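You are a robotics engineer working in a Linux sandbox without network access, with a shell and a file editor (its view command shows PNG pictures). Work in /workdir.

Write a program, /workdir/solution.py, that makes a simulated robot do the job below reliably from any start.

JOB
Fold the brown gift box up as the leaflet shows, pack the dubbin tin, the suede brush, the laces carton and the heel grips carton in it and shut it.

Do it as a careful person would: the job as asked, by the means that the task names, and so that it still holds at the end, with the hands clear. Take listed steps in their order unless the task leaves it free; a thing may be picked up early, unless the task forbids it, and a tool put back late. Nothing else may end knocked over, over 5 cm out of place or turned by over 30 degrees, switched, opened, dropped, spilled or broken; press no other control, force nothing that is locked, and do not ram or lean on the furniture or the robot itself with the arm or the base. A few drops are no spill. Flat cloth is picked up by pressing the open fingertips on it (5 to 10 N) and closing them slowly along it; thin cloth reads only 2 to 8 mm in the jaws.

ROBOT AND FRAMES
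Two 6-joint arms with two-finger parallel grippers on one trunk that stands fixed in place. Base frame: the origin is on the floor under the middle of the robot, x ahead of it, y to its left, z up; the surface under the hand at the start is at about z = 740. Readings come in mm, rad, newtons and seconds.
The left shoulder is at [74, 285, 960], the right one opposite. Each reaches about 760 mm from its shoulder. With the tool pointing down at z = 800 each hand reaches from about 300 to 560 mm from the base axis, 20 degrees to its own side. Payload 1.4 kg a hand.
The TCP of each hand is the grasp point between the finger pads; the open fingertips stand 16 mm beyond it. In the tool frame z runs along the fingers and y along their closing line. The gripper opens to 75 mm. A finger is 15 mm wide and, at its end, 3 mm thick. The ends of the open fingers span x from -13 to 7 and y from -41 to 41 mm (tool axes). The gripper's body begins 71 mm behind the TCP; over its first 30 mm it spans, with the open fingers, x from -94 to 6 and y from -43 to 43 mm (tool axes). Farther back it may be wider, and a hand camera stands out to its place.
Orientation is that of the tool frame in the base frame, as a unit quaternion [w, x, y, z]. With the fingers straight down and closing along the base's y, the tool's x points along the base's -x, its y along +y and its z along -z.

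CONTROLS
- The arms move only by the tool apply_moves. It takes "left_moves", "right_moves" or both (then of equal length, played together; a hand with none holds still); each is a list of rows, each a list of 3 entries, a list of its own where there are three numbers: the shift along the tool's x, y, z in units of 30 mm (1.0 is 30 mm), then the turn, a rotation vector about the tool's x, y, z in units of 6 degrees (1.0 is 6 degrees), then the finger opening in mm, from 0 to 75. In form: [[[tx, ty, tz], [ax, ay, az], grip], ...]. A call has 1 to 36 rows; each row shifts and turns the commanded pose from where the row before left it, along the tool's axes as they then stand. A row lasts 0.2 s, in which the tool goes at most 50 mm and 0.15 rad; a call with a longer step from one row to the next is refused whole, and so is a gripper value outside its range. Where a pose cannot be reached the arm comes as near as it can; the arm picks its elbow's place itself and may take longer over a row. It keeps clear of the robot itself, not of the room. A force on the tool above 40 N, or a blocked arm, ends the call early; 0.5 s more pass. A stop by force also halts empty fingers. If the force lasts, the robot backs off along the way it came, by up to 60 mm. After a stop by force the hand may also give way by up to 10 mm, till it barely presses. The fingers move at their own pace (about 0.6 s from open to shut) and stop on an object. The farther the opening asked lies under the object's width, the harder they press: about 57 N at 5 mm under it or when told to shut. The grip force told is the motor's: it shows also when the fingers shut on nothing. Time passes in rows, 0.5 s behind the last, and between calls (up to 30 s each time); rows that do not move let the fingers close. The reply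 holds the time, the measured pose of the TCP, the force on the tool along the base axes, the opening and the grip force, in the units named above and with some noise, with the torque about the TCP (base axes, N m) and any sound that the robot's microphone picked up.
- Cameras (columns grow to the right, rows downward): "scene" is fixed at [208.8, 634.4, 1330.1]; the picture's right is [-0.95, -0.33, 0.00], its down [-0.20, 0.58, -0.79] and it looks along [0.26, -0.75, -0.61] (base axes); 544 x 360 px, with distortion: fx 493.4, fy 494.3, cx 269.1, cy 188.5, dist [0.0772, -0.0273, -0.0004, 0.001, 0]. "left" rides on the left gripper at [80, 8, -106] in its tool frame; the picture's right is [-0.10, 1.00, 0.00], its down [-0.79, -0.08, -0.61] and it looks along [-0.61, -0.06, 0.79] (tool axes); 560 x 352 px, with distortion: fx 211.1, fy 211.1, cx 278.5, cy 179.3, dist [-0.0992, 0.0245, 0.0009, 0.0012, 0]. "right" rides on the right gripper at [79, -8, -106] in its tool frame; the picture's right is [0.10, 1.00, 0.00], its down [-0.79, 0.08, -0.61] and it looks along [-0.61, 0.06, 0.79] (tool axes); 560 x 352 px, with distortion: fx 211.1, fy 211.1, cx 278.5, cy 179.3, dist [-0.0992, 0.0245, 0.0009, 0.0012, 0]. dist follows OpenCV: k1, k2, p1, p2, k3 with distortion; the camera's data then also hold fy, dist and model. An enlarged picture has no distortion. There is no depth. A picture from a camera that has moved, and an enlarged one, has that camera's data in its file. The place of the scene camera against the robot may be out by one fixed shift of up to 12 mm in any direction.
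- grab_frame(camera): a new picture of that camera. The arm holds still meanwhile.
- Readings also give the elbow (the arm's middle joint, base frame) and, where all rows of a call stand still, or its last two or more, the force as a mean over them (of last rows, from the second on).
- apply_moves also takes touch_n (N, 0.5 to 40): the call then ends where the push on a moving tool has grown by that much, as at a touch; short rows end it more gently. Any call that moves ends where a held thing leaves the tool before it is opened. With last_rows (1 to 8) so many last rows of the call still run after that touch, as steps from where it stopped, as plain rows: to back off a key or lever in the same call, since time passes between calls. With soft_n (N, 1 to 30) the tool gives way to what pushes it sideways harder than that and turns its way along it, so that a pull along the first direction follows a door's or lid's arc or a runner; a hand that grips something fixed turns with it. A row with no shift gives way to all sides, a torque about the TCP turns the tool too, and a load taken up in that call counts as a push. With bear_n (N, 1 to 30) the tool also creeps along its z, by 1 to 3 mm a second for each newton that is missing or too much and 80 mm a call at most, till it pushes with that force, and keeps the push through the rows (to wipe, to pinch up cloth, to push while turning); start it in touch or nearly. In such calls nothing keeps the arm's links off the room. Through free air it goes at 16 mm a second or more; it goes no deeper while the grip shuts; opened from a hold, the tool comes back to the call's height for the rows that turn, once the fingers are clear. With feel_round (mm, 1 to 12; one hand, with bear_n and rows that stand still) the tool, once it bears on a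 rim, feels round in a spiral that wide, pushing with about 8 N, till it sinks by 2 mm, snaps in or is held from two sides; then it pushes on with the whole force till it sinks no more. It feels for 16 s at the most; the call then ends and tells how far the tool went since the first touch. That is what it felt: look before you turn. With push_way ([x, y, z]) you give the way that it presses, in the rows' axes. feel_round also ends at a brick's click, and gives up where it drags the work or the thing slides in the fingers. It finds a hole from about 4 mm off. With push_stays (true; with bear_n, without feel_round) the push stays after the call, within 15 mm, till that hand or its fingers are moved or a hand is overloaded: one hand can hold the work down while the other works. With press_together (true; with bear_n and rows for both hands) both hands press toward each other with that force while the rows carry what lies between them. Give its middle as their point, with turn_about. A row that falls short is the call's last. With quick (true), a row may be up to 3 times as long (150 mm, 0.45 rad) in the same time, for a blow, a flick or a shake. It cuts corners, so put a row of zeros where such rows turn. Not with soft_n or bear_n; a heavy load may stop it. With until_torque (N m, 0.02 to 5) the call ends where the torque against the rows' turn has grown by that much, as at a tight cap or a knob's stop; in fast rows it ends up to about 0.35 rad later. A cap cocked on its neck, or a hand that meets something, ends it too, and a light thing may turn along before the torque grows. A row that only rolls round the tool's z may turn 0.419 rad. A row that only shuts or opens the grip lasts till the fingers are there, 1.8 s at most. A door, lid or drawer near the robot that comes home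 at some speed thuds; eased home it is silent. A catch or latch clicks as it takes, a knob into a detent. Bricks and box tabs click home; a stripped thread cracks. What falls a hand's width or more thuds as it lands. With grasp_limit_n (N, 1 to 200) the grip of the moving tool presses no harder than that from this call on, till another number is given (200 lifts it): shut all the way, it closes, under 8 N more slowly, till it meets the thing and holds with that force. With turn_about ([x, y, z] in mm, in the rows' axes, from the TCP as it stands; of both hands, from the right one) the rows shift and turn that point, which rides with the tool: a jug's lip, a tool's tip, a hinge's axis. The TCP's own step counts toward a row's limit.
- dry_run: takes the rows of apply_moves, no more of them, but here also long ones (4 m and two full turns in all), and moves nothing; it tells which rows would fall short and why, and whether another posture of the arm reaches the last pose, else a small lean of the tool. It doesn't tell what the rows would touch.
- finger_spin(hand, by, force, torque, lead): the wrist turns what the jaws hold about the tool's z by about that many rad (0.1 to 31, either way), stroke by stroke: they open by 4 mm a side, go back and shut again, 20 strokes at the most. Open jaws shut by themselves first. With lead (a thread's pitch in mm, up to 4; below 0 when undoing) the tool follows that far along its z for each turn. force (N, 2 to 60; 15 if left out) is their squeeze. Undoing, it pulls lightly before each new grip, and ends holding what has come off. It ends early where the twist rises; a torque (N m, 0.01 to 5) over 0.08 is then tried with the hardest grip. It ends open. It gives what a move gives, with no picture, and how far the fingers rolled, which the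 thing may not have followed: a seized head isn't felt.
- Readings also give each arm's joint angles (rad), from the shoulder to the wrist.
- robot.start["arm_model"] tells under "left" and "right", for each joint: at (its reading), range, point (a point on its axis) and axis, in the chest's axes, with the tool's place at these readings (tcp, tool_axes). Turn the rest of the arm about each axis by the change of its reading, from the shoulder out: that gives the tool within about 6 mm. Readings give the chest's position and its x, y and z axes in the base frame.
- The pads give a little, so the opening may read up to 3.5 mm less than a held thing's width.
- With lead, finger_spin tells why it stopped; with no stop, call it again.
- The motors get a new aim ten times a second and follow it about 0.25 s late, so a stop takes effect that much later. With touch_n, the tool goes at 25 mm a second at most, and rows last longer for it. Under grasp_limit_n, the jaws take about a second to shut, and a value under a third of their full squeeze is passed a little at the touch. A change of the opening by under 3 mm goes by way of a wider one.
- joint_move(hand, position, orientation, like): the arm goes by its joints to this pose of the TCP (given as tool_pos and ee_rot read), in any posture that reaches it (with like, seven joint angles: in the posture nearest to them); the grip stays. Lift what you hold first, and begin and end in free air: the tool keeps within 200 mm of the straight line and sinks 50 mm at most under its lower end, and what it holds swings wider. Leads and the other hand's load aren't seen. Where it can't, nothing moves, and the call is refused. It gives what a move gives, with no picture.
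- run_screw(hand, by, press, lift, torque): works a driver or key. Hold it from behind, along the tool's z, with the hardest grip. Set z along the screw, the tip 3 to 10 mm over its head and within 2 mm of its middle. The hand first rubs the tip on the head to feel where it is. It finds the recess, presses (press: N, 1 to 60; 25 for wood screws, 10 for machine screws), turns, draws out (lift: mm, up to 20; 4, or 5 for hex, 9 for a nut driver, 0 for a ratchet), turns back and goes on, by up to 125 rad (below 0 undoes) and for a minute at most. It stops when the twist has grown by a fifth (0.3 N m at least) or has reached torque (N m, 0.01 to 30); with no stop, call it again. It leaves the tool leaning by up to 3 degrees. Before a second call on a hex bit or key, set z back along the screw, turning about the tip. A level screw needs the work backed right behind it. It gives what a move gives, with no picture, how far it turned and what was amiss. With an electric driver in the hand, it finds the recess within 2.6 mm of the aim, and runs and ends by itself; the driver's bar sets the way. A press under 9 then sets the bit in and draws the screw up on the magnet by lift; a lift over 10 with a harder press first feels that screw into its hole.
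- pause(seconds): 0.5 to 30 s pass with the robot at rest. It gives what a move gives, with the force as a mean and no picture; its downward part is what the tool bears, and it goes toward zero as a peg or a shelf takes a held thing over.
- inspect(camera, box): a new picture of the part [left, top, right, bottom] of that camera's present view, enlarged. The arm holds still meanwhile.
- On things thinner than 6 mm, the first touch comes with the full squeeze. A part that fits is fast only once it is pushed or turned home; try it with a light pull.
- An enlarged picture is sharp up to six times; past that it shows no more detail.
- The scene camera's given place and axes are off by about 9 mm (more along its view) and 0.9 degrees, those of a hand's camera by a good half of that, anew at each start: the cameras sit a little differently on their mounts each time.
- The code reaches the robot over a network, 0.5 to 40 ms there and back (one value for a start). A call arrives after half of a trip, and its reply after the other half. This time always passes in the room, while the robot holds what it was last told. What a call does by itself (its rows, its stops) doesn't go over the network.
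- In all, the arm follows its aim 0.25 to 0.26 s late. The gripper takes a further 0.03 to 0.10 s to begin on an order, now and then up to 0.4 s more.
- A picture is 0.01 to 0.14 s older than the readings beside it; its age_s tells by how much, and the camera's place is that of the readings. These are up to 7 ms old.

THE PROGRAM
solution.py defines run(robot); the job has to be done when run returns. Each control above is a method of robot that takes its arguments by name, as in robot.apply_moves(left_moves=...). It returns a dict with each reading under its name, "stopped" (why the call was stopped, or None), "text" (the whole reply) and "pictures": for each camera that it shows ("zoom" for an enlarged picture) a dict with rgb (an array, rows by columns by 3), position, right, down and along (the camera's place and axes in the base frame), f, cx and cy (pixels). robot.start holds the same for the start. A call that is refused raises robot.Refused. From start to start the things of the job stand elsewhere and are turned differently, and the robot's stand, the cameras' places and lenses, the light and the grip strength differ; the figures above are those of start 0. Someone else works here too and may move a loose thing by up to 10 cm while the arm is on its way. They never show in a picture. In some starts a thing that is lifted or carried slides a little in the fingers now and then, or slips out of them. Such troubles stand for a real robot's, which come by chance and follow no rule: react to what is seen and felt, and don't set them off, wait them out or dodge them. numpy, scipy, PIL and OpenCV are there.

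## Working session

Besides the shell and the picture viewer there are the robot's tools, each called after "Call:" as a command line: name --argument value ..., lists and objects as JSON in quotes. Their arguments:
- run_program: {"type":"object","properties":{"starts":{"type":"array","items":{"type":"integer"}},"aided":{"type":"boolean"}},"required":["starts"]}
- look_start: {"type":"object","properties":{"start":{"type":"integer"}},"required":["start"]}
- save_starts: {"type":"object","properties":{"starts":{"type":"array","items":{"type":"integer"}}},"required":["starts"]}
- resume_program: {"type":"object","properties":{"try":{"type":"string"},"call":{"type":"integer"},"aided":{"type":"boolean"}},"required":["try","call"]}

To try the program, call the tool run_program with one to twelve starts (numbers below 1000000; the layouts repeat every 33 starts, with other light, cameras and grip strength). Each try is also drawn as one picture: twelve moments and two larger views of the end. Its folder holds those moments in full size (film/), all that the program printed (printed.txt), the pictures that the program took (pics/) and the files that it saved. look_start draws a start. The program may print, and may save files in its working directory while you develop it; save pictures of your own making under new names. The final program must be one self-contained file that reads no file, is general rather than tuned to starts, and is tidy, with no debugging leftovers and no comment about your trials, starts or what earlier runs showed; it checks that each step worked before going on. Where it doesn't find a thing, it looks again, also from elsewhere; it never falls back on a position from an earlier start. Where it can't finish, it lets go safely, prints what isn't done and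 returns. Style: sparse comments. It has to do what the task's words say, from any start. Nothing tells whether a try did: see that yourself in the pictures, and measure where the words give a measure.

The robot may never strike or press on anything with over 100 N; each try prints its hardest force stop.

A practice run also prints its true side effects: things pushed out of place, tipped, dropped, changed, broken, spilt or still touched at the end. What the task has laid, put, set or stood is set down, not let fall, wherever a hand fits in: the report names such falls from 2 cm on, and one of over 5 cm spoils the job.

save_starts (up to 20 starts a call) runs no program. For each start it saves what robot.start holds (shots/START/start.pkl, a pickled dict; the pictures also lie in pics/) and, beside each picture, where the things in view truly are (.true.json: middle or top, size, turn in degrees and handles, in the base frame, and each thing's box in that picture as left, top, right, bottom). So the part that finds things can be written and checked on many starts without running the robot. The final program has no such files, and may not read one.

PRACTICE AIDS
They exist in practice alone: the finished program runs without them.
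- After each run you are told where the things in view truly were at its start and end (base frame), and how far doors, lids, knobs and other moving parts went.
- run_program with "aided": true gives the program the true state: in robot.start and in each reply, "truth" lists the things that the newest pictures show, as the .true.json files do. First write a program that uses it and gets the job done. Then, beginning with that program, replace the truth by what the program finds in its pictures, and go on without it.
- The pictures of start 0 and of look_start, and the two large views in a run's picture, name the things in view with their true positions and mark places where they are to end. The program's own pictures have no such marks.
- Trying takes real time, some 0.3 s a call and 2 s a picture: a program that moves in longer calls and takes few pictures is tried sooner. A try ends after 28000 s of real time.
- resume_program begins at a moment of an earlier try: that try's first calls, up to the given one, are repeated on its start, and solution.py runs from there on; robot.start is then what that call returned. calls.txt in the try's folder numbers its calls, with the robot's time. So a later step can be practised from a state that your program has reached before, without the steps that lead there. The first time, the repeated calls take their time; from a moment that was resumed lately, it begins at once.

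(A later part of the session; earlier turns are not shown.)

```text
start 224: the program ran to its end; ended at 1656 s after 804 calls; force stops 0; side effects: none; picture: runs/087_start224/film.png
truly, at the start (base frame, mm): brown gift box middle [333.0, -115.0, 741.0], turned 131.0 degrees; dubbin tin middle [196.0, 86.0, 751.0], turned -36.0 degrees; brown gift box inside top [332.0, -117.0, 743.0], turned 131.0 degrees; suede brush middle [342.0, 179.0, 753.0], turned 11.0 degrees; laces carton middle [412.0, -417.0, 749.0], turned 113.0 degrees; heel grips carton middle [548.0, -384.0, 749.0], turned 53.0 degrees; brown gift box left back ear middle [345.0, -266.0, 741.0], turned to 0.0 degrees (shut 90.0, open 0.0); brown gift box right front ear middle [322.0, 37.0, 741.0], turned to -0.0 degrees (shut 90.0, open 0.0); brown gift box right side middle [253.0, -22.0, 741.0], turned to 0.0 degrees (shut 90.0, open 0.0); brown gift box left lid wing middle [273.0, -316.0, 741.0], turned to 0.0 degrees (shut 90.0, open 0.0); brown gift box left side middle [413.0, -209.0, 741.0], turned to 0.0 degrees (shut 90.0, open 0.0); brown gift box back wall middle [265.0, -174.0, 741.0], turned to -0.0 degrees (shut 90.0, open 0.0); brown gift box right back ear middle [186.0, -80.0, 741.0], turned to 0.0 degrees (shut 90.0, open 0.0); brown gift box lid middle [201.0, -228.0, 741.0], turned to -0.0 degrees (shut 90.0, open 0.0); brown gift box front wall middle [401.0, -57.0, 741.0], turned to -0.0 degrees (shut 90.0, open 0.0); brown gift box wall top middle [419.0, -41.0, 741.0], turned to -0.0 degrees (shut 90.0, open 0.0)
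truly, at the end (base frame, mm): brown gift box middle [400.0, -42.0, 741.0], turned 171.0 degrees; dubbin tin middle [350.0, -14.0, 754.0], turned -48.0 degrees; brown gift box inside top [400.0, -44.0, 743.0], turned 171.0 degrees; suede brush middle [443.0, -20.0, 756.0], turned -10.0 degrees; laces carton middle [347.0, -74.0, 752.0], turned 172.0 degrees; skate wheel middle [242.0, 357.0, 776.0], turned 0.0 degrees; skate wheel middle [242.0, 277.0, 776.0], turned 0.0 degrees; yellow cone cushion middle [323.0, 317.0, 754.0], turned -90.0 degrees; thumb nut middle [323.0, 262.0, 756.0], turned -90.0 degrees; parts board middle [363.0, 317.0, 759.0], turned -90.0 degrees; cushion washer middle [388.0, 372.0, 760.0], turned -90.0 degrees; cushion washer middle [388.0, 317.0, 760.0], turned -90.0 degrees; toe stop middle [385.0, 262.0, 769.0], turned -90.0 degrees; red skate truck middle [464.0, 317.0, 771.0], turned -90.0 degrees; brown gift box right back ear middle [314.0, -93.0, 763.0], turned to 89.3 degrees (shut 90.0, open 0.0); brown gift box back wall middle [389.0, -110.0, 763.0], turned to 87.2 degrees (shut 90.0, open 0.0)
truly, parts that move: brown gift box left back ear turns from 90 (shut) to 0 (open) degrees: 0 at the start, -12.6 to 139.8 on the way, 89.3 at the end; brown gift box right front ear turns from 90 (shut) to 0 (open) degrees: -0 at the start, -14.7 to 141.9 on the way, 89.5 at the end; brown gift box right side turns from 90 (shut) to 0 (open) degrees: 0 at the start, 0 to 141.4 on the way, 89.8 at the end; brown gift box left lid wing turns from 90 (shut) to 0 (open) degrees: 0 at the start, 0 to 148.4 on the way, 87.9 at the end; brown gift box left side turns from 90 (shut) to 0 (open) degrees: 0 at the start, 0 to 140.3 on the way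, 89.8 at the end; brown gift box back wall turns from 90 (shut) to 0 (open) degrees: -0 at the start, -1 to 90.6 on the way, 87.2 at the end; brown gift box right back ear turns from 90 (shut) to 0 (open) degrees: 0 at the start, -14.7 to 143.5 on the way, 89.3 at the end; brown gift box lid turns from 90 (shut) to 0 (open) degrees: -0 at the start, -0.3 to 95.8 on the way, 95.8 at the end
Could not roll the front wall over: the left hand falls short.
Could not pack the dubbin tin: the right hand falls short.
Could not pack the dubbin tin: the right hand falls short.
Could not pack the dubbin tin: the left hand falls short.
Could not pack the dubbin tin: the left hand falls short.
Could not pack the dubbin tin: the right hand falls short.
Could not pack the dubbin tin: the left hand falls short.
The box is folded, packed and shut.

start 225: the program ran to its end; ended at 1722 s after 854 calls; force stops 1, the hardest at 40 N; side effects: none; picture: runs/087_start225/film.png
truly, at the start (base frame, mm): brown gift box middle [445.0, -53.0, 741.0], turned -69.0 degrees; dubbin tin middle [315.0, 156.0, 751.0], turned -27.0 degrees; brown gift box inside top [446.0, -52.0, 743.0], turned -69.0 degrees; suede brush middle [438.0, 175.0, 753.0], turned 70.0 degrees; laces carton middle [477.0, -244.0, 749.0], turned 179.0 degrees; heel grips carton middle [516.0, -341.0, 749.0], turned -83.0 degrees; brown gift box right front ear middle [404.0, -201.0, 741.0], turned to -0.0 degrees (shut 90.0, open 0.0); brown gift box left front ear middle [315.0, 29.0, 741.0], turned to -0.0 degrees (shut 90.0, open 0.0); brown gift box inner wall middle [316.0, -103.0, 741.0], turned to 0.0 degrees (shut 90.0, open 0.0); brown gift box wall top middle [338.0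, -94.0, 741.0], turned to -0.0 degrees (shut 90.0, open 0.0); brown gift box right side middle [489.0, -168.0, 741.0], turned to 0.0 degrees (shut 90.0, open 0.0); brown gift box front wall middle [362.0, -85.0, 741.0], turned to -0.0 degrees (shut 90.0, open 0.0); brown gift box left side middle [400.0, 62.0, 741.0], turned to 0.0 degrees (shut 90.0, open 0.0); brown gift box right back ear middle [572.0, -136.0, 741.0], turned to 0.0 degrees (shut 90.0, open 0.0); brown gift box left back ear middle [483.0, 94.0, 741.0], turned to 0.0 degrees (shut 90.0, open 0.0); brown gift box back wall middle [528.0, -21.0, 741.0], turned to -0.0 degrees (shut 90.0, open 0.0)
truly, at the end (base frame, mm): brown gift box middle [447.0, 20.0, 741.0], turned 173.0 degrees; dubbin tin middle [394.0, 45.0, 754.0], turned -36.0 degrees; brown gift box inside top [447.0, 19.0, 743.0], turned 173.0 degrees; suede brush middle [489.0, 43.0, 756.0], turned -9.0 degrees; laces carton middle [409.0, -4.0, 752.0], turned 174.0 degrees; heel grips carton middle [489.0, -14.0, 752.0], turned -6.0 degrees; skate wheel middle [342.0, 377.0, 776.0], turned 0.0 degrees; thumb nut middle [423.0, 362.0, 756.0], turned -90.0 degrees; yellow cone cushion middle [423.0, 417.0, 754.0], turned -90.0 degrees; toe stop middle [485.0, 362.0, 769.0], turned -90.0 degrees; parts board middle [463.0, 417.0, 759.0], turned -90.0 degrees; cushion washer middle [488.0, 417.0, 760.0], turned -90.0 degrees; brown gift box right front ear middle [381.0, 94.0, 763.0], turned to 89.5 degrees (shut 90.0, open 0.0); brown gift box right back ear middle [362.0, -34.0, 763.0], turned to 89.3 degrees (shut 90.0, open 0.0); brown gift box back wall middle [438.0, -48.0, 763.0], turned to 87.3 degrees (shut 90.0, open 0.0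); red skate truck middle [564.0, 417.0, 771.0], turned -90.0 degrees
truly, parts that move: brown gift box right front ear turns from 90 (shut) to 0 (open) degrees: -0 at the start, -5.1 to 142.8 on the way, 89.5 at the end; brown gift box left front ear turns from 90 (shut) to 0 (open) degrees: -0 at the start, -5.6 to 138.4 on the way, 89.5 at the end; brown gift box inner wall turns from 90 (shut) to 0 (open) degrees: 0 at the start, -1 to 110.7 on the way, 88.4 at the end; brown gift box wall top turns from 90 (shut) to 0 (open) degrees: -0 at the start, -0.4 to 98 on the way, 90.6 at the end; brown gift box right side turns from 90 (shut) to 0 (open) degrees: 0 at the start, 0 to 136.8 on the way, 89.8 at the end; brown gift box front wall turns from 90 (shut) to 0 (open) degrees: -0 at the start, -7.4 to 94.1 on the way, 89.3 at the end; brown gift box left side turns from 90 (shut) to 0 (open) degrees: 0 at the start, 0 to 137.1 on the way, 89.8 at the end; brown gift box right back ear turns from 90 (shut) to 0 (open) degrees: 0 at the start, -5 to 142 on the way, 89.3 at the end
Could not fold the sides up: stopped (right hand): the force on the tool passed its limit at 40 N (the readings are fro.
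Could not fold the left back ear in: the ('back ear', 1) has sprung back.
The box is folded, packed and shut.

start 226: the program ran to its end; ended at 1380 s after 676 calls; force stops 0; side effects: none; picture: runs/087_start226/film.png
truly, at the start (base frame, mm): brown gift box middle [334.0, -35.0, 741.0], turned -94.0 degrees; dubbin tin middle [380.0, 232.0, 751.0], turned -138.0 degrees; brown gift box inside top [335.0, -35.0, 743.0], turned -94.0 degrees; suede brush middle [488.0, 201.0, 753.0], turned 70.0 degrees; laces carton middle [273.0, -274.0, 749.0], turned 149.0 degrees; heel grips carton middle [516.0, -327.0, 749.0], turned 12.0 degrees; brown gift box left side middle [343.0, 88.0, 741.0], turned to 0.0 degrees (shut 90.0, open 0.0); brown gift box right side middle [325.0, -158.0, 741.0], turned to 0.0 degrees (shut 90.0, open 0.0); brown gift box left front ear middle [252.0, 95.0, 741.0], turned to -0.0 degrees (shut 90.0, open 0.0); brown gift box right back ear middle [413.0, -164.0, 741.0], turned to 0.0 degrees (shut 90.0, open 0.0); brown gift box right front ear middle [234.0, -151.0, 741.0], turned to -0.0 degrees (shut 90.0, open 0.0); brown gift box left back ear middle [431.0, 81.0, 741.0], turned to 0.0 degrees (shut 90.0, open 0.0); brown gift box front wall middle [245.0, -28.0, 741.0], turned to -0.0 degrees (shut 90.0, open 0.0); brown gift box right lid wing middle [501.0, -160.0, 741.0], turned to 0.0 degrees (shut 90.0, open 0.0); brown gift box wall top middle [220.0, -26.0, 741.0], turned to -0.0 degrees (shut 90.0, open 0.0); brown gift box back wall middle [423.0, -41.0, 741.0], turned to -0.0 degrees (shut 90.0, open 0.0)
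truly, at the end (base frame, mm): brown gift box middle [406.0, 29.0, 741.0], turned 169.0 degrees; dubbin tin middle [357.0, 56.0, 754.0], turned 179.0 degrees; brown gift box inside top [406.0, 27.0, 743.0], turned 169.0 degrees; suede brush middle [450.0, 48.0, 756.0], turned -12.0 degrees; heel grips carton middle [437.0, -8.0, 752.0], turned -12.0 degrees; skate wheel middle [242.0, 377.0, 776.0], turned 0.0 degrees; thumb nut middle [323.0, 362.0, 756.0], turned -90.0 degrees; skate wheel middle [242.0, 457.0, 776.0], turned 0.0 degrees; yellow cone cushion middle [323.0, 417.0, 754.0], turned -90.0 degrees; toe stop middle [385.0, 362.0, 769.0], turned -90.0 degrees; parts board middle [363.0, 417.0, 759.0], turned -90.0 degrees; blue barrel cushion middle [323.0, 472.0, 754.0], turned -90.0 degrees; cushion washer middle [388.0, 417.0, 760.0], turned -90.0 degrees; cushion washer middle [388.0, 472.0, 760.0], turned -90.0 degrees; red skate truck middle [464.0, 417.0, 771.0], turned -90.0 degrees; brown gift box wall top middle [419.0, 92.0, 785.0], turned to 89.1 degrees (shut 90.0, open 0.0)
truly, parts that move: brown gift box left side turns from 90 (shut) to 0 (open) degrees: 0 at the start, 0 to 142.1 on the way, 89.5 at the end; brown gift box right side turns from 90 (shut) to 0 (open) degrees: 0 at the start, 0 to 141.3 on the way, 89.5 at the end; brown gift box left front ear turns from 90 (shut) to 0 (open) degrees: -0 at the start, -17.5 to 139.5 on the way, 89.5 at the end; brown gift box right back ear turns from 90 (shut) to 0 (open) degrees: 0 at the start, -14.6 to 143.2 on the way, 89.5 at the end; brown gift box right front ear turns from 90 (shut) to 0 (open) degrees: -0 at the start, -14.6 to 142.7 on the way, 89.5 at the end; brown gift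 box left back ear turns from 90 (shut) to 0 (open) degrees: 0 at the start, -17.4 to 139.2 on the way, 89.5 at the end; brown gift box front wall turns from 90 (shut) to 0 (open) degrees: -0 at the start, -4.2 to 93.6 on the way, 89.3 at the end; brown gift box right lid wing turns from 90 (shut) to 0 (open) degrees: 0 at the start, 0 to 147.3 on the way, 87.9 at the end
The box is folded, packed and shut.

start 227: the program ran to its end; ended at 1452 s after 700 calls; force stops 1, the hardest at 40 N; side effects: none; picture: runs/087_start227/film.png
truly, at the start (base frame, mm): brown gift box middle [465.0, -61.0, 741.0], turned -50.0 degrees; dubbin tin middle [602.0, 204.0, 751.0], turned 146.0 degrees; brown gift box inside top [466.0, -60.0, 743.0], turned -50.0 degrees; suede brush middle [406.0, 162.0, 753.0], turned 13.0 degrees; laces carton middle [696.0, -178.0, 749.0], turned 58.0 degrees; heel grips carton middle [506.0, -279.0, 749.0], turned -134.0 degrees; brown gift box left side middle [385.0, 33.0, 741.0], turned to 0.0 degrees (shut 90.0, open 0.0); brown gift box left front ear middle [316.0, -26.0, 741.0], turned to -0.0 degrees (shut 90.0, open 0.0); brown gift box left back ear middle [453.0, 90.0, 741.0], turned to 0.0 degrees (shut 90.0, open 0.0); brown gift box inner wall middle [359.0, -150.0, 741.0], turned to 0.0 degrees (shut 90.0, open 0.0); brown gift box wall top middle [377.0, -135.0, 741.0], turned to -0.0 degrees (shut 90.0, open 0.0); brown gift box front wall middle [396.0, -119.0, 741.0], turned to -0.0 degrees (shut 90.0, open 0.0); brown gift box right front ear middle [474.0, -214.0, 741.0], turned to -0.0 degrees (shut 90.0, open 0.0); brown gift box left lid wing middle [526.0, 139.0, 741.0], turned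 to 0.0 degrees (shut 90.0, open 0.0); brown gift box back wall middle [533.0, -4.0, 741.0], turned to -0.0 degrees (shut 90.0, open 0.0); brown gift box right side middle [544.0, -156.0, 741.0], turned to 0.0 degrees (shut 90.0, open 0.0)
truly, at the end (base frame, mm): brown gift box middle [427.0, 50.0, 741.0], turned 170.0 degrees; dubbin tin middle [379.0, 71.0, 754.0], turned 118.0 degrees; brown gift box inside top [427.0, 48.0, 743.0], turned 170.0 degrees; suede brush middle [473.0, 69.0, 756.0], turned -11.0 degrees; laces carton middle [379.0, 13.0, 752.0], turned 172.0 degrees; heel grips carton middle [465.0, 13.0, 752.0], turned 170.0 degrees; skate wheel middle [392.0, 377.0, 776.0], turned 0.0 degrees; thumb nut middle [473.0, 362.0, 756.0], turned -90.0 degrees; brown gift box right front ear middle [364.0, 126.0, 763.0], turned to 89.5 degrees (shut 90.0, open 0.0); yellow cone cushion middle [473.0, 417.0, 754.0], turned -90.0 degrees; blue barrel cushion middle [473.0, 472.0, 754.0], turned -90.0 degrees; brown gift box right side middle [327.0, 67.0, 763.0], turned to 89.1 degrees (shut 90.0, open 0.0); brown gift box right lid wing middle [331.0, 62.0, 768.0], turned to 89.4 degrees (shut 90.0, open 0.0); toe stop middle [535.0, 362.0, 769.0], turned -90.0 degrees; brown gift box wall top middle [438.0, 114.0, 785.0], turned to 89.5 degrees (shut 90.0, open 0.0); parts board middle [513.0, 417.0, 759.0], turned -90.0 degrees
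truly, parts that move: brown gift box left side turns from 90 (shut) to 0 (open) degrees: 0 at the start, 0 to 140.3 on the way, 89.1 at the end; brown gift box left front ear turns from 90 (shut) to 0 (open) degrees: -0 at the start, -12.4 to 138.3 on the way, 89.5 at the end; brown gift box left back ear turns from 90 (shut) to 0 (open) degrees: 0 at the start, -12.4 to 139.8 on the way, 89.3 at the end; brown gift box inner wall turns from 90 (shut) to 0 (open) degrees: 0 at the start, -0.4 to 110 on the way, 89.5 at the end; brown gift box wall top turns from 90 (shut) to 0 (open) degrees: -0 at the start, -0.4 to 97.8 on the way, 89.5 at the end; brown gift box front wall turns from 90 (shut) to 0 (open) degrees: -0 at the start, -2.7 to 96.3 on the way, 89.3 at the end; brown gift box right front ear turns from 90 (shut) to 0 (open) degrees: -0 at the start, -8.2 to 142.2 on the way, 89.5 at the end; brown gift box left lid wing turns from 90 (shut) to 0 (open) degrees: 0 at the start, 0 to 145.3 on the way, 87.3 at the end
Could not turn the box: stopped in row 29 (right hand): the arm was blocked (hand on something outside); the comma.
The box is folded, packed and shut.

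start 228: the program ran to its end; ended at 301 s after 175 calls; force stops 1, the hardest at 40 N; side effects: none; picture: runs/087_start228/film.png
truly, at the start (base frame, mm): brown gift box middle [374.0, -16.0, 741.0], turned -101.0 degrees; dubbin tin middle [414.0, 164.0, 751.0], turned 20.0 degrees; brown gift box inside top [375.0, -17.0, 743.0], turned -101.0 degrees; suede brush middle [327.0, 238.0, 753.0], turned -69.0 degrees; laces carton middle [480.0, -366.0, 749.0], turned -13.0 degrees; heel grips carton middle [410.0, -285.0, 749.0], turned -114.0 degrees; brown gift box right side middle [350.0, -137.0, 741.0], turned to 0.0 degrees (shut 90.0, open 0.0); brown gift box left front ear middle [307.0, 122.0, 741.0], turned to -0.0 degrees (shut 90.0, open 0.0); brown gift box right back ear middle [437.0, -154.0, 741.0], turned to 0.0 degrees (shut 90.0, open 0.0); brown gift box left side middle [397.0, 105.0, 741.0], turned to 0.0 degrees (shut 90.0, open 0.0); brown gift box right front ear middle [261.0, -120.0, 741.0], turned to -0.0 degrees (shut 90.0, open 0.0); brown gift box front wall middle [286.0, 1.0, 741.0], turned to -0.0 degrees (shut 90.0, open 0.0); brown gift box wall top middle [261.0, 5.0, 741.0], turned to -0.0 degrees (shut 90.0, open 0.0); brown gift box inner wall middle [238.0, 10.0, 741.0], turned to 0.0 degrees (shut 90.0, open 0.0); brown gift box right lid wing middle [525.0, -161.0, 741.0], turned to 0.0 degrees (shut 90.0, open 0.0); brown gift box left back ear middle [484.0, 87.0, 741.0], turned to 0.0 degrees (shut 90.0, open 0.0)
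truly, at the end (base frame, mm): brown gift box middle [419.0, 5.0, 741.0], turned 170.0 degrees; dubbin tin middle [416.0, 247.0, 751.0], turned 20.0 degrees; brown gift box inside top [419.0, 4.0, 743.0], turned 170.0 degrees; suede brush middle [481.0, 257.0, 753.0], turned -93.0 degrees; laces carton middle [480.0, -366.0, 749.0], turned -13.0 degrees; heel grips carton middle [399.0, -318.0, 749.0], turned 180.0 degrees; skate wheel middle [292.0, 377.0, 776.0], turned 0.0 degrees; skate wheel middle [292.0, 457.0, 776.0], turned 0.0 degrees; thumb nut middle [373.0, 362.0, 756.0], turned -90.0 degrees; yellow cone cushion middle [373.0, 417.0, 754.0], turned -90.0 degrees; brown gift box lid flap middle [373.0, -243.0, 742.0], turned to 0.0 degrees (shut 90.0, open 0.0); toe stop middle [435.0, 362.0, 769.0], turned -90.0 degrees; blue barrel cushion middle [373.0, 472.0, 754.0], turned -90.0 degrees; parts board middle [413.0, 417.0, 759.0], turned -90.0 degrees; cushion washer middle [438.0, 417.0, 760.0], turned -90.0 degrees; brown gift box right lid wing middle [276.0, -147.0, 742.0], turned to 0.1 degrees (shut 90.0, open 0.0)
truly, parts that move: brown gift box right side turns from 90 (shut) to 0 (open) degrees: 0 at the start, 0 to 139 on the way, 82.9 at the end; brown gift box left front ear turns from 90 (shut) to 0 (open) degrees: -0 at the start, -0 to -0 on the way, -0 at the end; brown gift box right back ear turns from 90 (shut) to 0 (open) degrees: 0 at the start, -9.7 to 0.4 on the way, 0.4 at the end; brown gift box left side turns from 90 (shut) to 0 (open) degrees: 0 at the start, 0 to 0.1 on the way, 0.1 at the end; brown gift box right front ear turns from 90 (shut) to 0 (open) degrees: -0 at the start, -9.7 to 0.4 on the way, 0.4 at the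 end; brown gift box front wall turns from 90 (shut) to 0 (open) degrees: -0 at the start, -0 to 0.8 on the way, 0.2 at the end; brown gift box wall top turns from 90 (shut) to 0 (open) degrees: -0 at the start, -0 to -0 on the way, -0 at the end; brown gift box inner wall turns from 90 (shut) to 0 (open) degrees: 0 at the start, 0 to 0 on the way, -0 at the end
Could not fold the sides up: no way to reach the ('side', 1).
Could not fold the sides up: no way to reach the ('side', 1).
Could not fold the sides up: no way to reach the ('side', 1).
Could not fold the sides up: no way to reach the ('side', 1).
Could not fold the sides up: no way to reach the ('side', 1).
Could not fold the sides up: no way to reach the ('side', 1).
Could not fold the sides up: no way to reach the ('side', 1).
Could not fold the sides up: no way to reach the ('side', 1).
Not done: fold the sides up; turn the box; fold the left front ear in; fold the right front ear in; fold the right back ear in; fold the left back ear in; roll the front wall over; fold the left wing up; fold the right wing up; fold the flap up; fold the back wall up; pack the laces carton; pack the heel grips carton; pack the suede brush; pack the dubbin tin; shut the lid

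start 229: the program ran to its end; ended at 1595 s after 791 calls; force stops 2, the hardest at 44 N; side effects: none; picture: runs/087_start229/film.png
truly, at the start (base frame, mm): brown gift box middle [424.0, -169.0, 741.0], turned -121.0 degrees; dubbin tin middle [429.0, 171.0, 751.0], turned -45.0 degrees; brown gift box inside top [425.0, -170.0, 743.0], turned -121.0 degrees; suede brush middle [436.0, 85.0, 753.0], turned 176.0 degrees; laces carton middle [327.0, -486.0, 749.0], turned -23.0 degrees; heel grips carton middle [435.0, -456.0, 749.0], turned 135.0 degrees; brown gift box right side middle [361.0, -275.0, 741.0], turned to 0.0 degrees (shut 90.0, open 0.0); brown gift box right back ear middle [437.0, -320.0, 741.0], turned to 0.0 degrees (shut 90.0, open 0.0); brown gift box inner wall middle [305.0, -99.0, 741.0], turned to 0.0 degrees (shut 90.0, open 0.0); brown gift box left front ear middle [408.0, -17.0, 741.0], turned to -0.0 degrees (shut 90.0, open 0.0); brown gift box wall top middle [326.0, -111.0, 741.0], turned to -0.0 degrees (shut 90.0, open 0.0); brown gift box right front ear middle [283.0, -229.0, 741.0], turned to -0.0 degrees (shut 90.0, open 0.0); brown gift box right lid wing middle [518.0, -356.0, 741.0], turned to 0.0 degrees (shut 90.0, open 0.0); brown gift box front wall middle [347.0, -124.0, 741.0], turned to -0.0 degrees (shut 90.0, open 0.0); brown gift box back wall middle [501.0, -215.0, 741.0], turned to -0.0 degrees (shut 90.0, open 0.0); brown gift box lid middle [573.0, -258.0, 741.0], turned to -0.0 degrees (shut 90.0, open 0.0)
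truly, at the end (base frame, mm): brown gift box middle [421.0, 166.0, 741.0], turned 179.0 degrees; dubbin tin middle [368.0, 190.0, 754.0], turned -45.0 degrees; brown gift box inside top [421.0, 164.0, 743.0], turned 179.0 degrees; suede brush middle [466.0, 200.0, 756.0], turned -178.0 degrees; laces carton middle [378.0, 127.0, 752.0], turned -2.0 degrees; heel grips carton middle [457.0, 130.0, 752.0], turned 178.0 degrees; skate wheel middle [340.0, 281.0, 776.0], turned -1.0 degrees; brown gift box right front ear middle [347.0, 231.0, 763.0], turned to 89.5 degrees (shut 90.0, open 0.0); yellow cone cushion middle [422.0, 320.0, 754.0], turned -91.0 degrees; blue barrel cushion middle [423.0, 375.0, 754.0], turned -91.0 degrees; brown gift box right side middle [319.0, 167.0, 763.0], turned to 89.1 degrees (shut 90.0, open 0.0); brown gift box wall top middle [422.0, 231.0, 785.0], turned to 89.4 degrees (shut 90.0, open 0.0); thumb nut middle [422.0, 265.0, 756.0], turned -91.0 degrees; brown gift box front wall middle [422.0, 234.0, 763.0], turned to 89.3 degrees (shut 90.0, open 0.0); brown gift box inner wall middle [422.0, 227.0, 764.0], turned to 89.7 degrees (shut 90.0, open 0.0); brown gift box right lid wing middle [322.0, 105.0, 835.0], turned to 87.2 degrees (shut 90.0, open 0.0)
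truly, parts that move: brown gift box right side turns from 90 (shut) to 0 (open) degrees: 0 at the start, 0 to 139.9 on the way, 89.1 at the end; brown gift box right back ear turns from 90 (shut) to 0 (open) degrees: 0 at the start, -11.7 to 142.1 on the way, 86.9 at the end; brown gift box inner wall turns from 90 (shut) to 0 (open) degrees: 0 at the start, 0 to 110.3 on the way, 89.7 at the end; brown gift box left front ear turns from 90 (shut) to 0 (open) degrees: -0 at the start, -10 to 118.2 on the way, 89.5 at the end; brown gift box wall top turns from 90 (shut) to 0 (open) degrees: -0 at the start, -0.4 to 97.8 on the way, 89.4 at the end; brown gift box right front ear turns from 90 (shut) to 0 (open) degrees: -0 at the start, -11.7 to 143.1 on the way, 89.5 at the end; brown gift box right lid wing turns from 90 (shut) to 0 (open) degrees: 0 at the start, 0 to 151.5 on the way, 87.2 at the end; brown gift box front wall turns from 90 (shut) to 0 (open) degrees: -0 at the start, -1.3 to 92.4 on the way, 89.3 at the end
Could not fold the left wing up: stopped in row 9 (right hand): the arm was blocked (hand on something outside); the comman.
Could not pack the laces carton: stopped in row 1 (right hand): the force on the tool passed its limit at 40 N (the reading.
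Could not shut the lid: the lid has sprung open.
Could not shut the lid: the lid has sprung open.
Could not shut the lid: the lid has sprung open.
The box is folded, packed and shut.

start 230: the program ran to its end; ended at 1423 s after 680 calls; force stops 2, the hardest at 40 N; side effects: none; picture: runs/087_start230/film.png
truly, at the start (base frame, mm): brown gift box middle [447.0, -130.0, 741.0], turned -77.0 degrees; dubbin tin middle [362.0, 111.0, 751.0], turned 128.0 degrees; brown gift box inside top [449.0, -129.0, 743.0], turned -77.0 degrees; suede brush middle [521.0, 172.0, 753.0], turned 3.0 degrees; laces carton middle [552.0, -444.0, 749.0], turned -10.0 degrees; heel grips carton middle [334.0, -438.0, 749.0], turned 42.0 degrees; skate wheel middle [342.0, 357.0, 776.0], turned 0.0 degrees; skate wheel middle [342.0, 277.0, 776.0], turned 0.0 degrees; blue barrel cushion middle [423.0, 372.0, 754.0], turned -90.0 degrees; yellow cone cushion middle [423.0, 317.0, 754.0], turned -90.0 degrees; thumb nut middle [423.0, 262.0, 756.0], turned -90.0 degrees; cushion washer middle [488.0, 372.0, 760.0], turned -90.0 degrees; brown gift box right front ear middle [387.0, -270.0, 741.0], turned to -0.0 degrees (shut 90.0, open 0.0); parts board middle [463.0, 317.0, 759.0], turned -90.0 degrees; brown gift box inner wall middle [313.0, -162.0, 741.0], turned to 0.0 degrees (shut 90.0, open 0.0); cushion washer middle [488.0, 317.0, 760.0], turned -90.0 degrees
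truly, at the end (base frame, mm): brown gift box middle [424.0, -62.0, 741.0], turned 169.0 degrees; dubbin tin middle [375.0, -31.0, 754.0], turned 87.0 degrees; brown gift box inside top [423.0, -64.0, 743.0], turned 169.0 degrees; suede brush middle [470.0, -43.0, 756.0], turned -12.0 degrees; laces carton middle [375.0, -85.0, 752.0], turned -11.0 degrees; heel grips carton middle [448.0, -100.0, 752.0], turned 171.0 degrees; skate wheel middle [342.0, 357.0, 776.0], turned 0.0 degrees; skate wheel middle [342.0, 277.0, 776.0], turned 0.0 degrees; yellow cone cushion middle [423.0, 317.0, 754.0], turned -90.0 degrees; blue barrel cushion middle [423.0, 372.0, 754.0], turned -90.0 degrees; thumb nut middle [423.0, 262.0, 756.0], turned -90.0 degrees; parts board middle [463.0, 317.0, 759.0], turned -90.0 degrees; toe stop middle [485.0, 262.0, 769.0], turned -90.0 degrees; cushion washer middle [488.0, 317.0, 760.0], turned -90.0 degrees; cushion washer middle [488.0, 372.0, 760.0], turned -90.0 degrees; brown gift box right back ear middle [335.0, -110.0, 763.0], turned to 89.3 degrees (shut 90.0, open 0.0)
truly, parts that move: brown gift box right front ear turns from 90 (shut) to 0 (open) degrees: -0 at the start, -12 to 143.4 on the way, 89.5 at the end; brown gift box inner wall turns from 90 (shut) to 0 (open) degrees: 0 at the start, -0.6 to 110.2 on the way, 89.2 at the end; brown gift box right side turns from 90 (shut) to 0 (open) degrees: 0 at the start, 0 to 140.1 on the way, 89.7 at the end; brown gift box front wall turns from 90 (shut) to 0 (open) degrees: -0 at the start, -2.1 to 92.5 on the way, 89.3 at the end; brown gift box wall top turns from 90 (shut) to 0 (open) degrees: -0 at the start, -0.3 to 98.4 on the way, 89.8 at the end; brown gift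 box right back ear turns from 90 (shut) to 0 (open) degrees: 0 at the start, -12 to 143.6 on the way, 89.3 at the end; brown gift box left front ear turns from 90 (shut) to 0 (open) degrees: -0 at the start, -12.3 to 120.2 on the way, 89.5 at the end; brown gift box left side turns from 90 (shut) to 0 (open) degrees: 0 at the start, 0 to 140.2 on the way, 89.7 at the end
Could not pack the laces carton: stopped in row 1 (right hand): the force on the tool passed its limit at 40 N (the reading.
Could not pack the heel grips carton: the heel grips carton cannot be picked up.
The box is folded, packed and shut.
```

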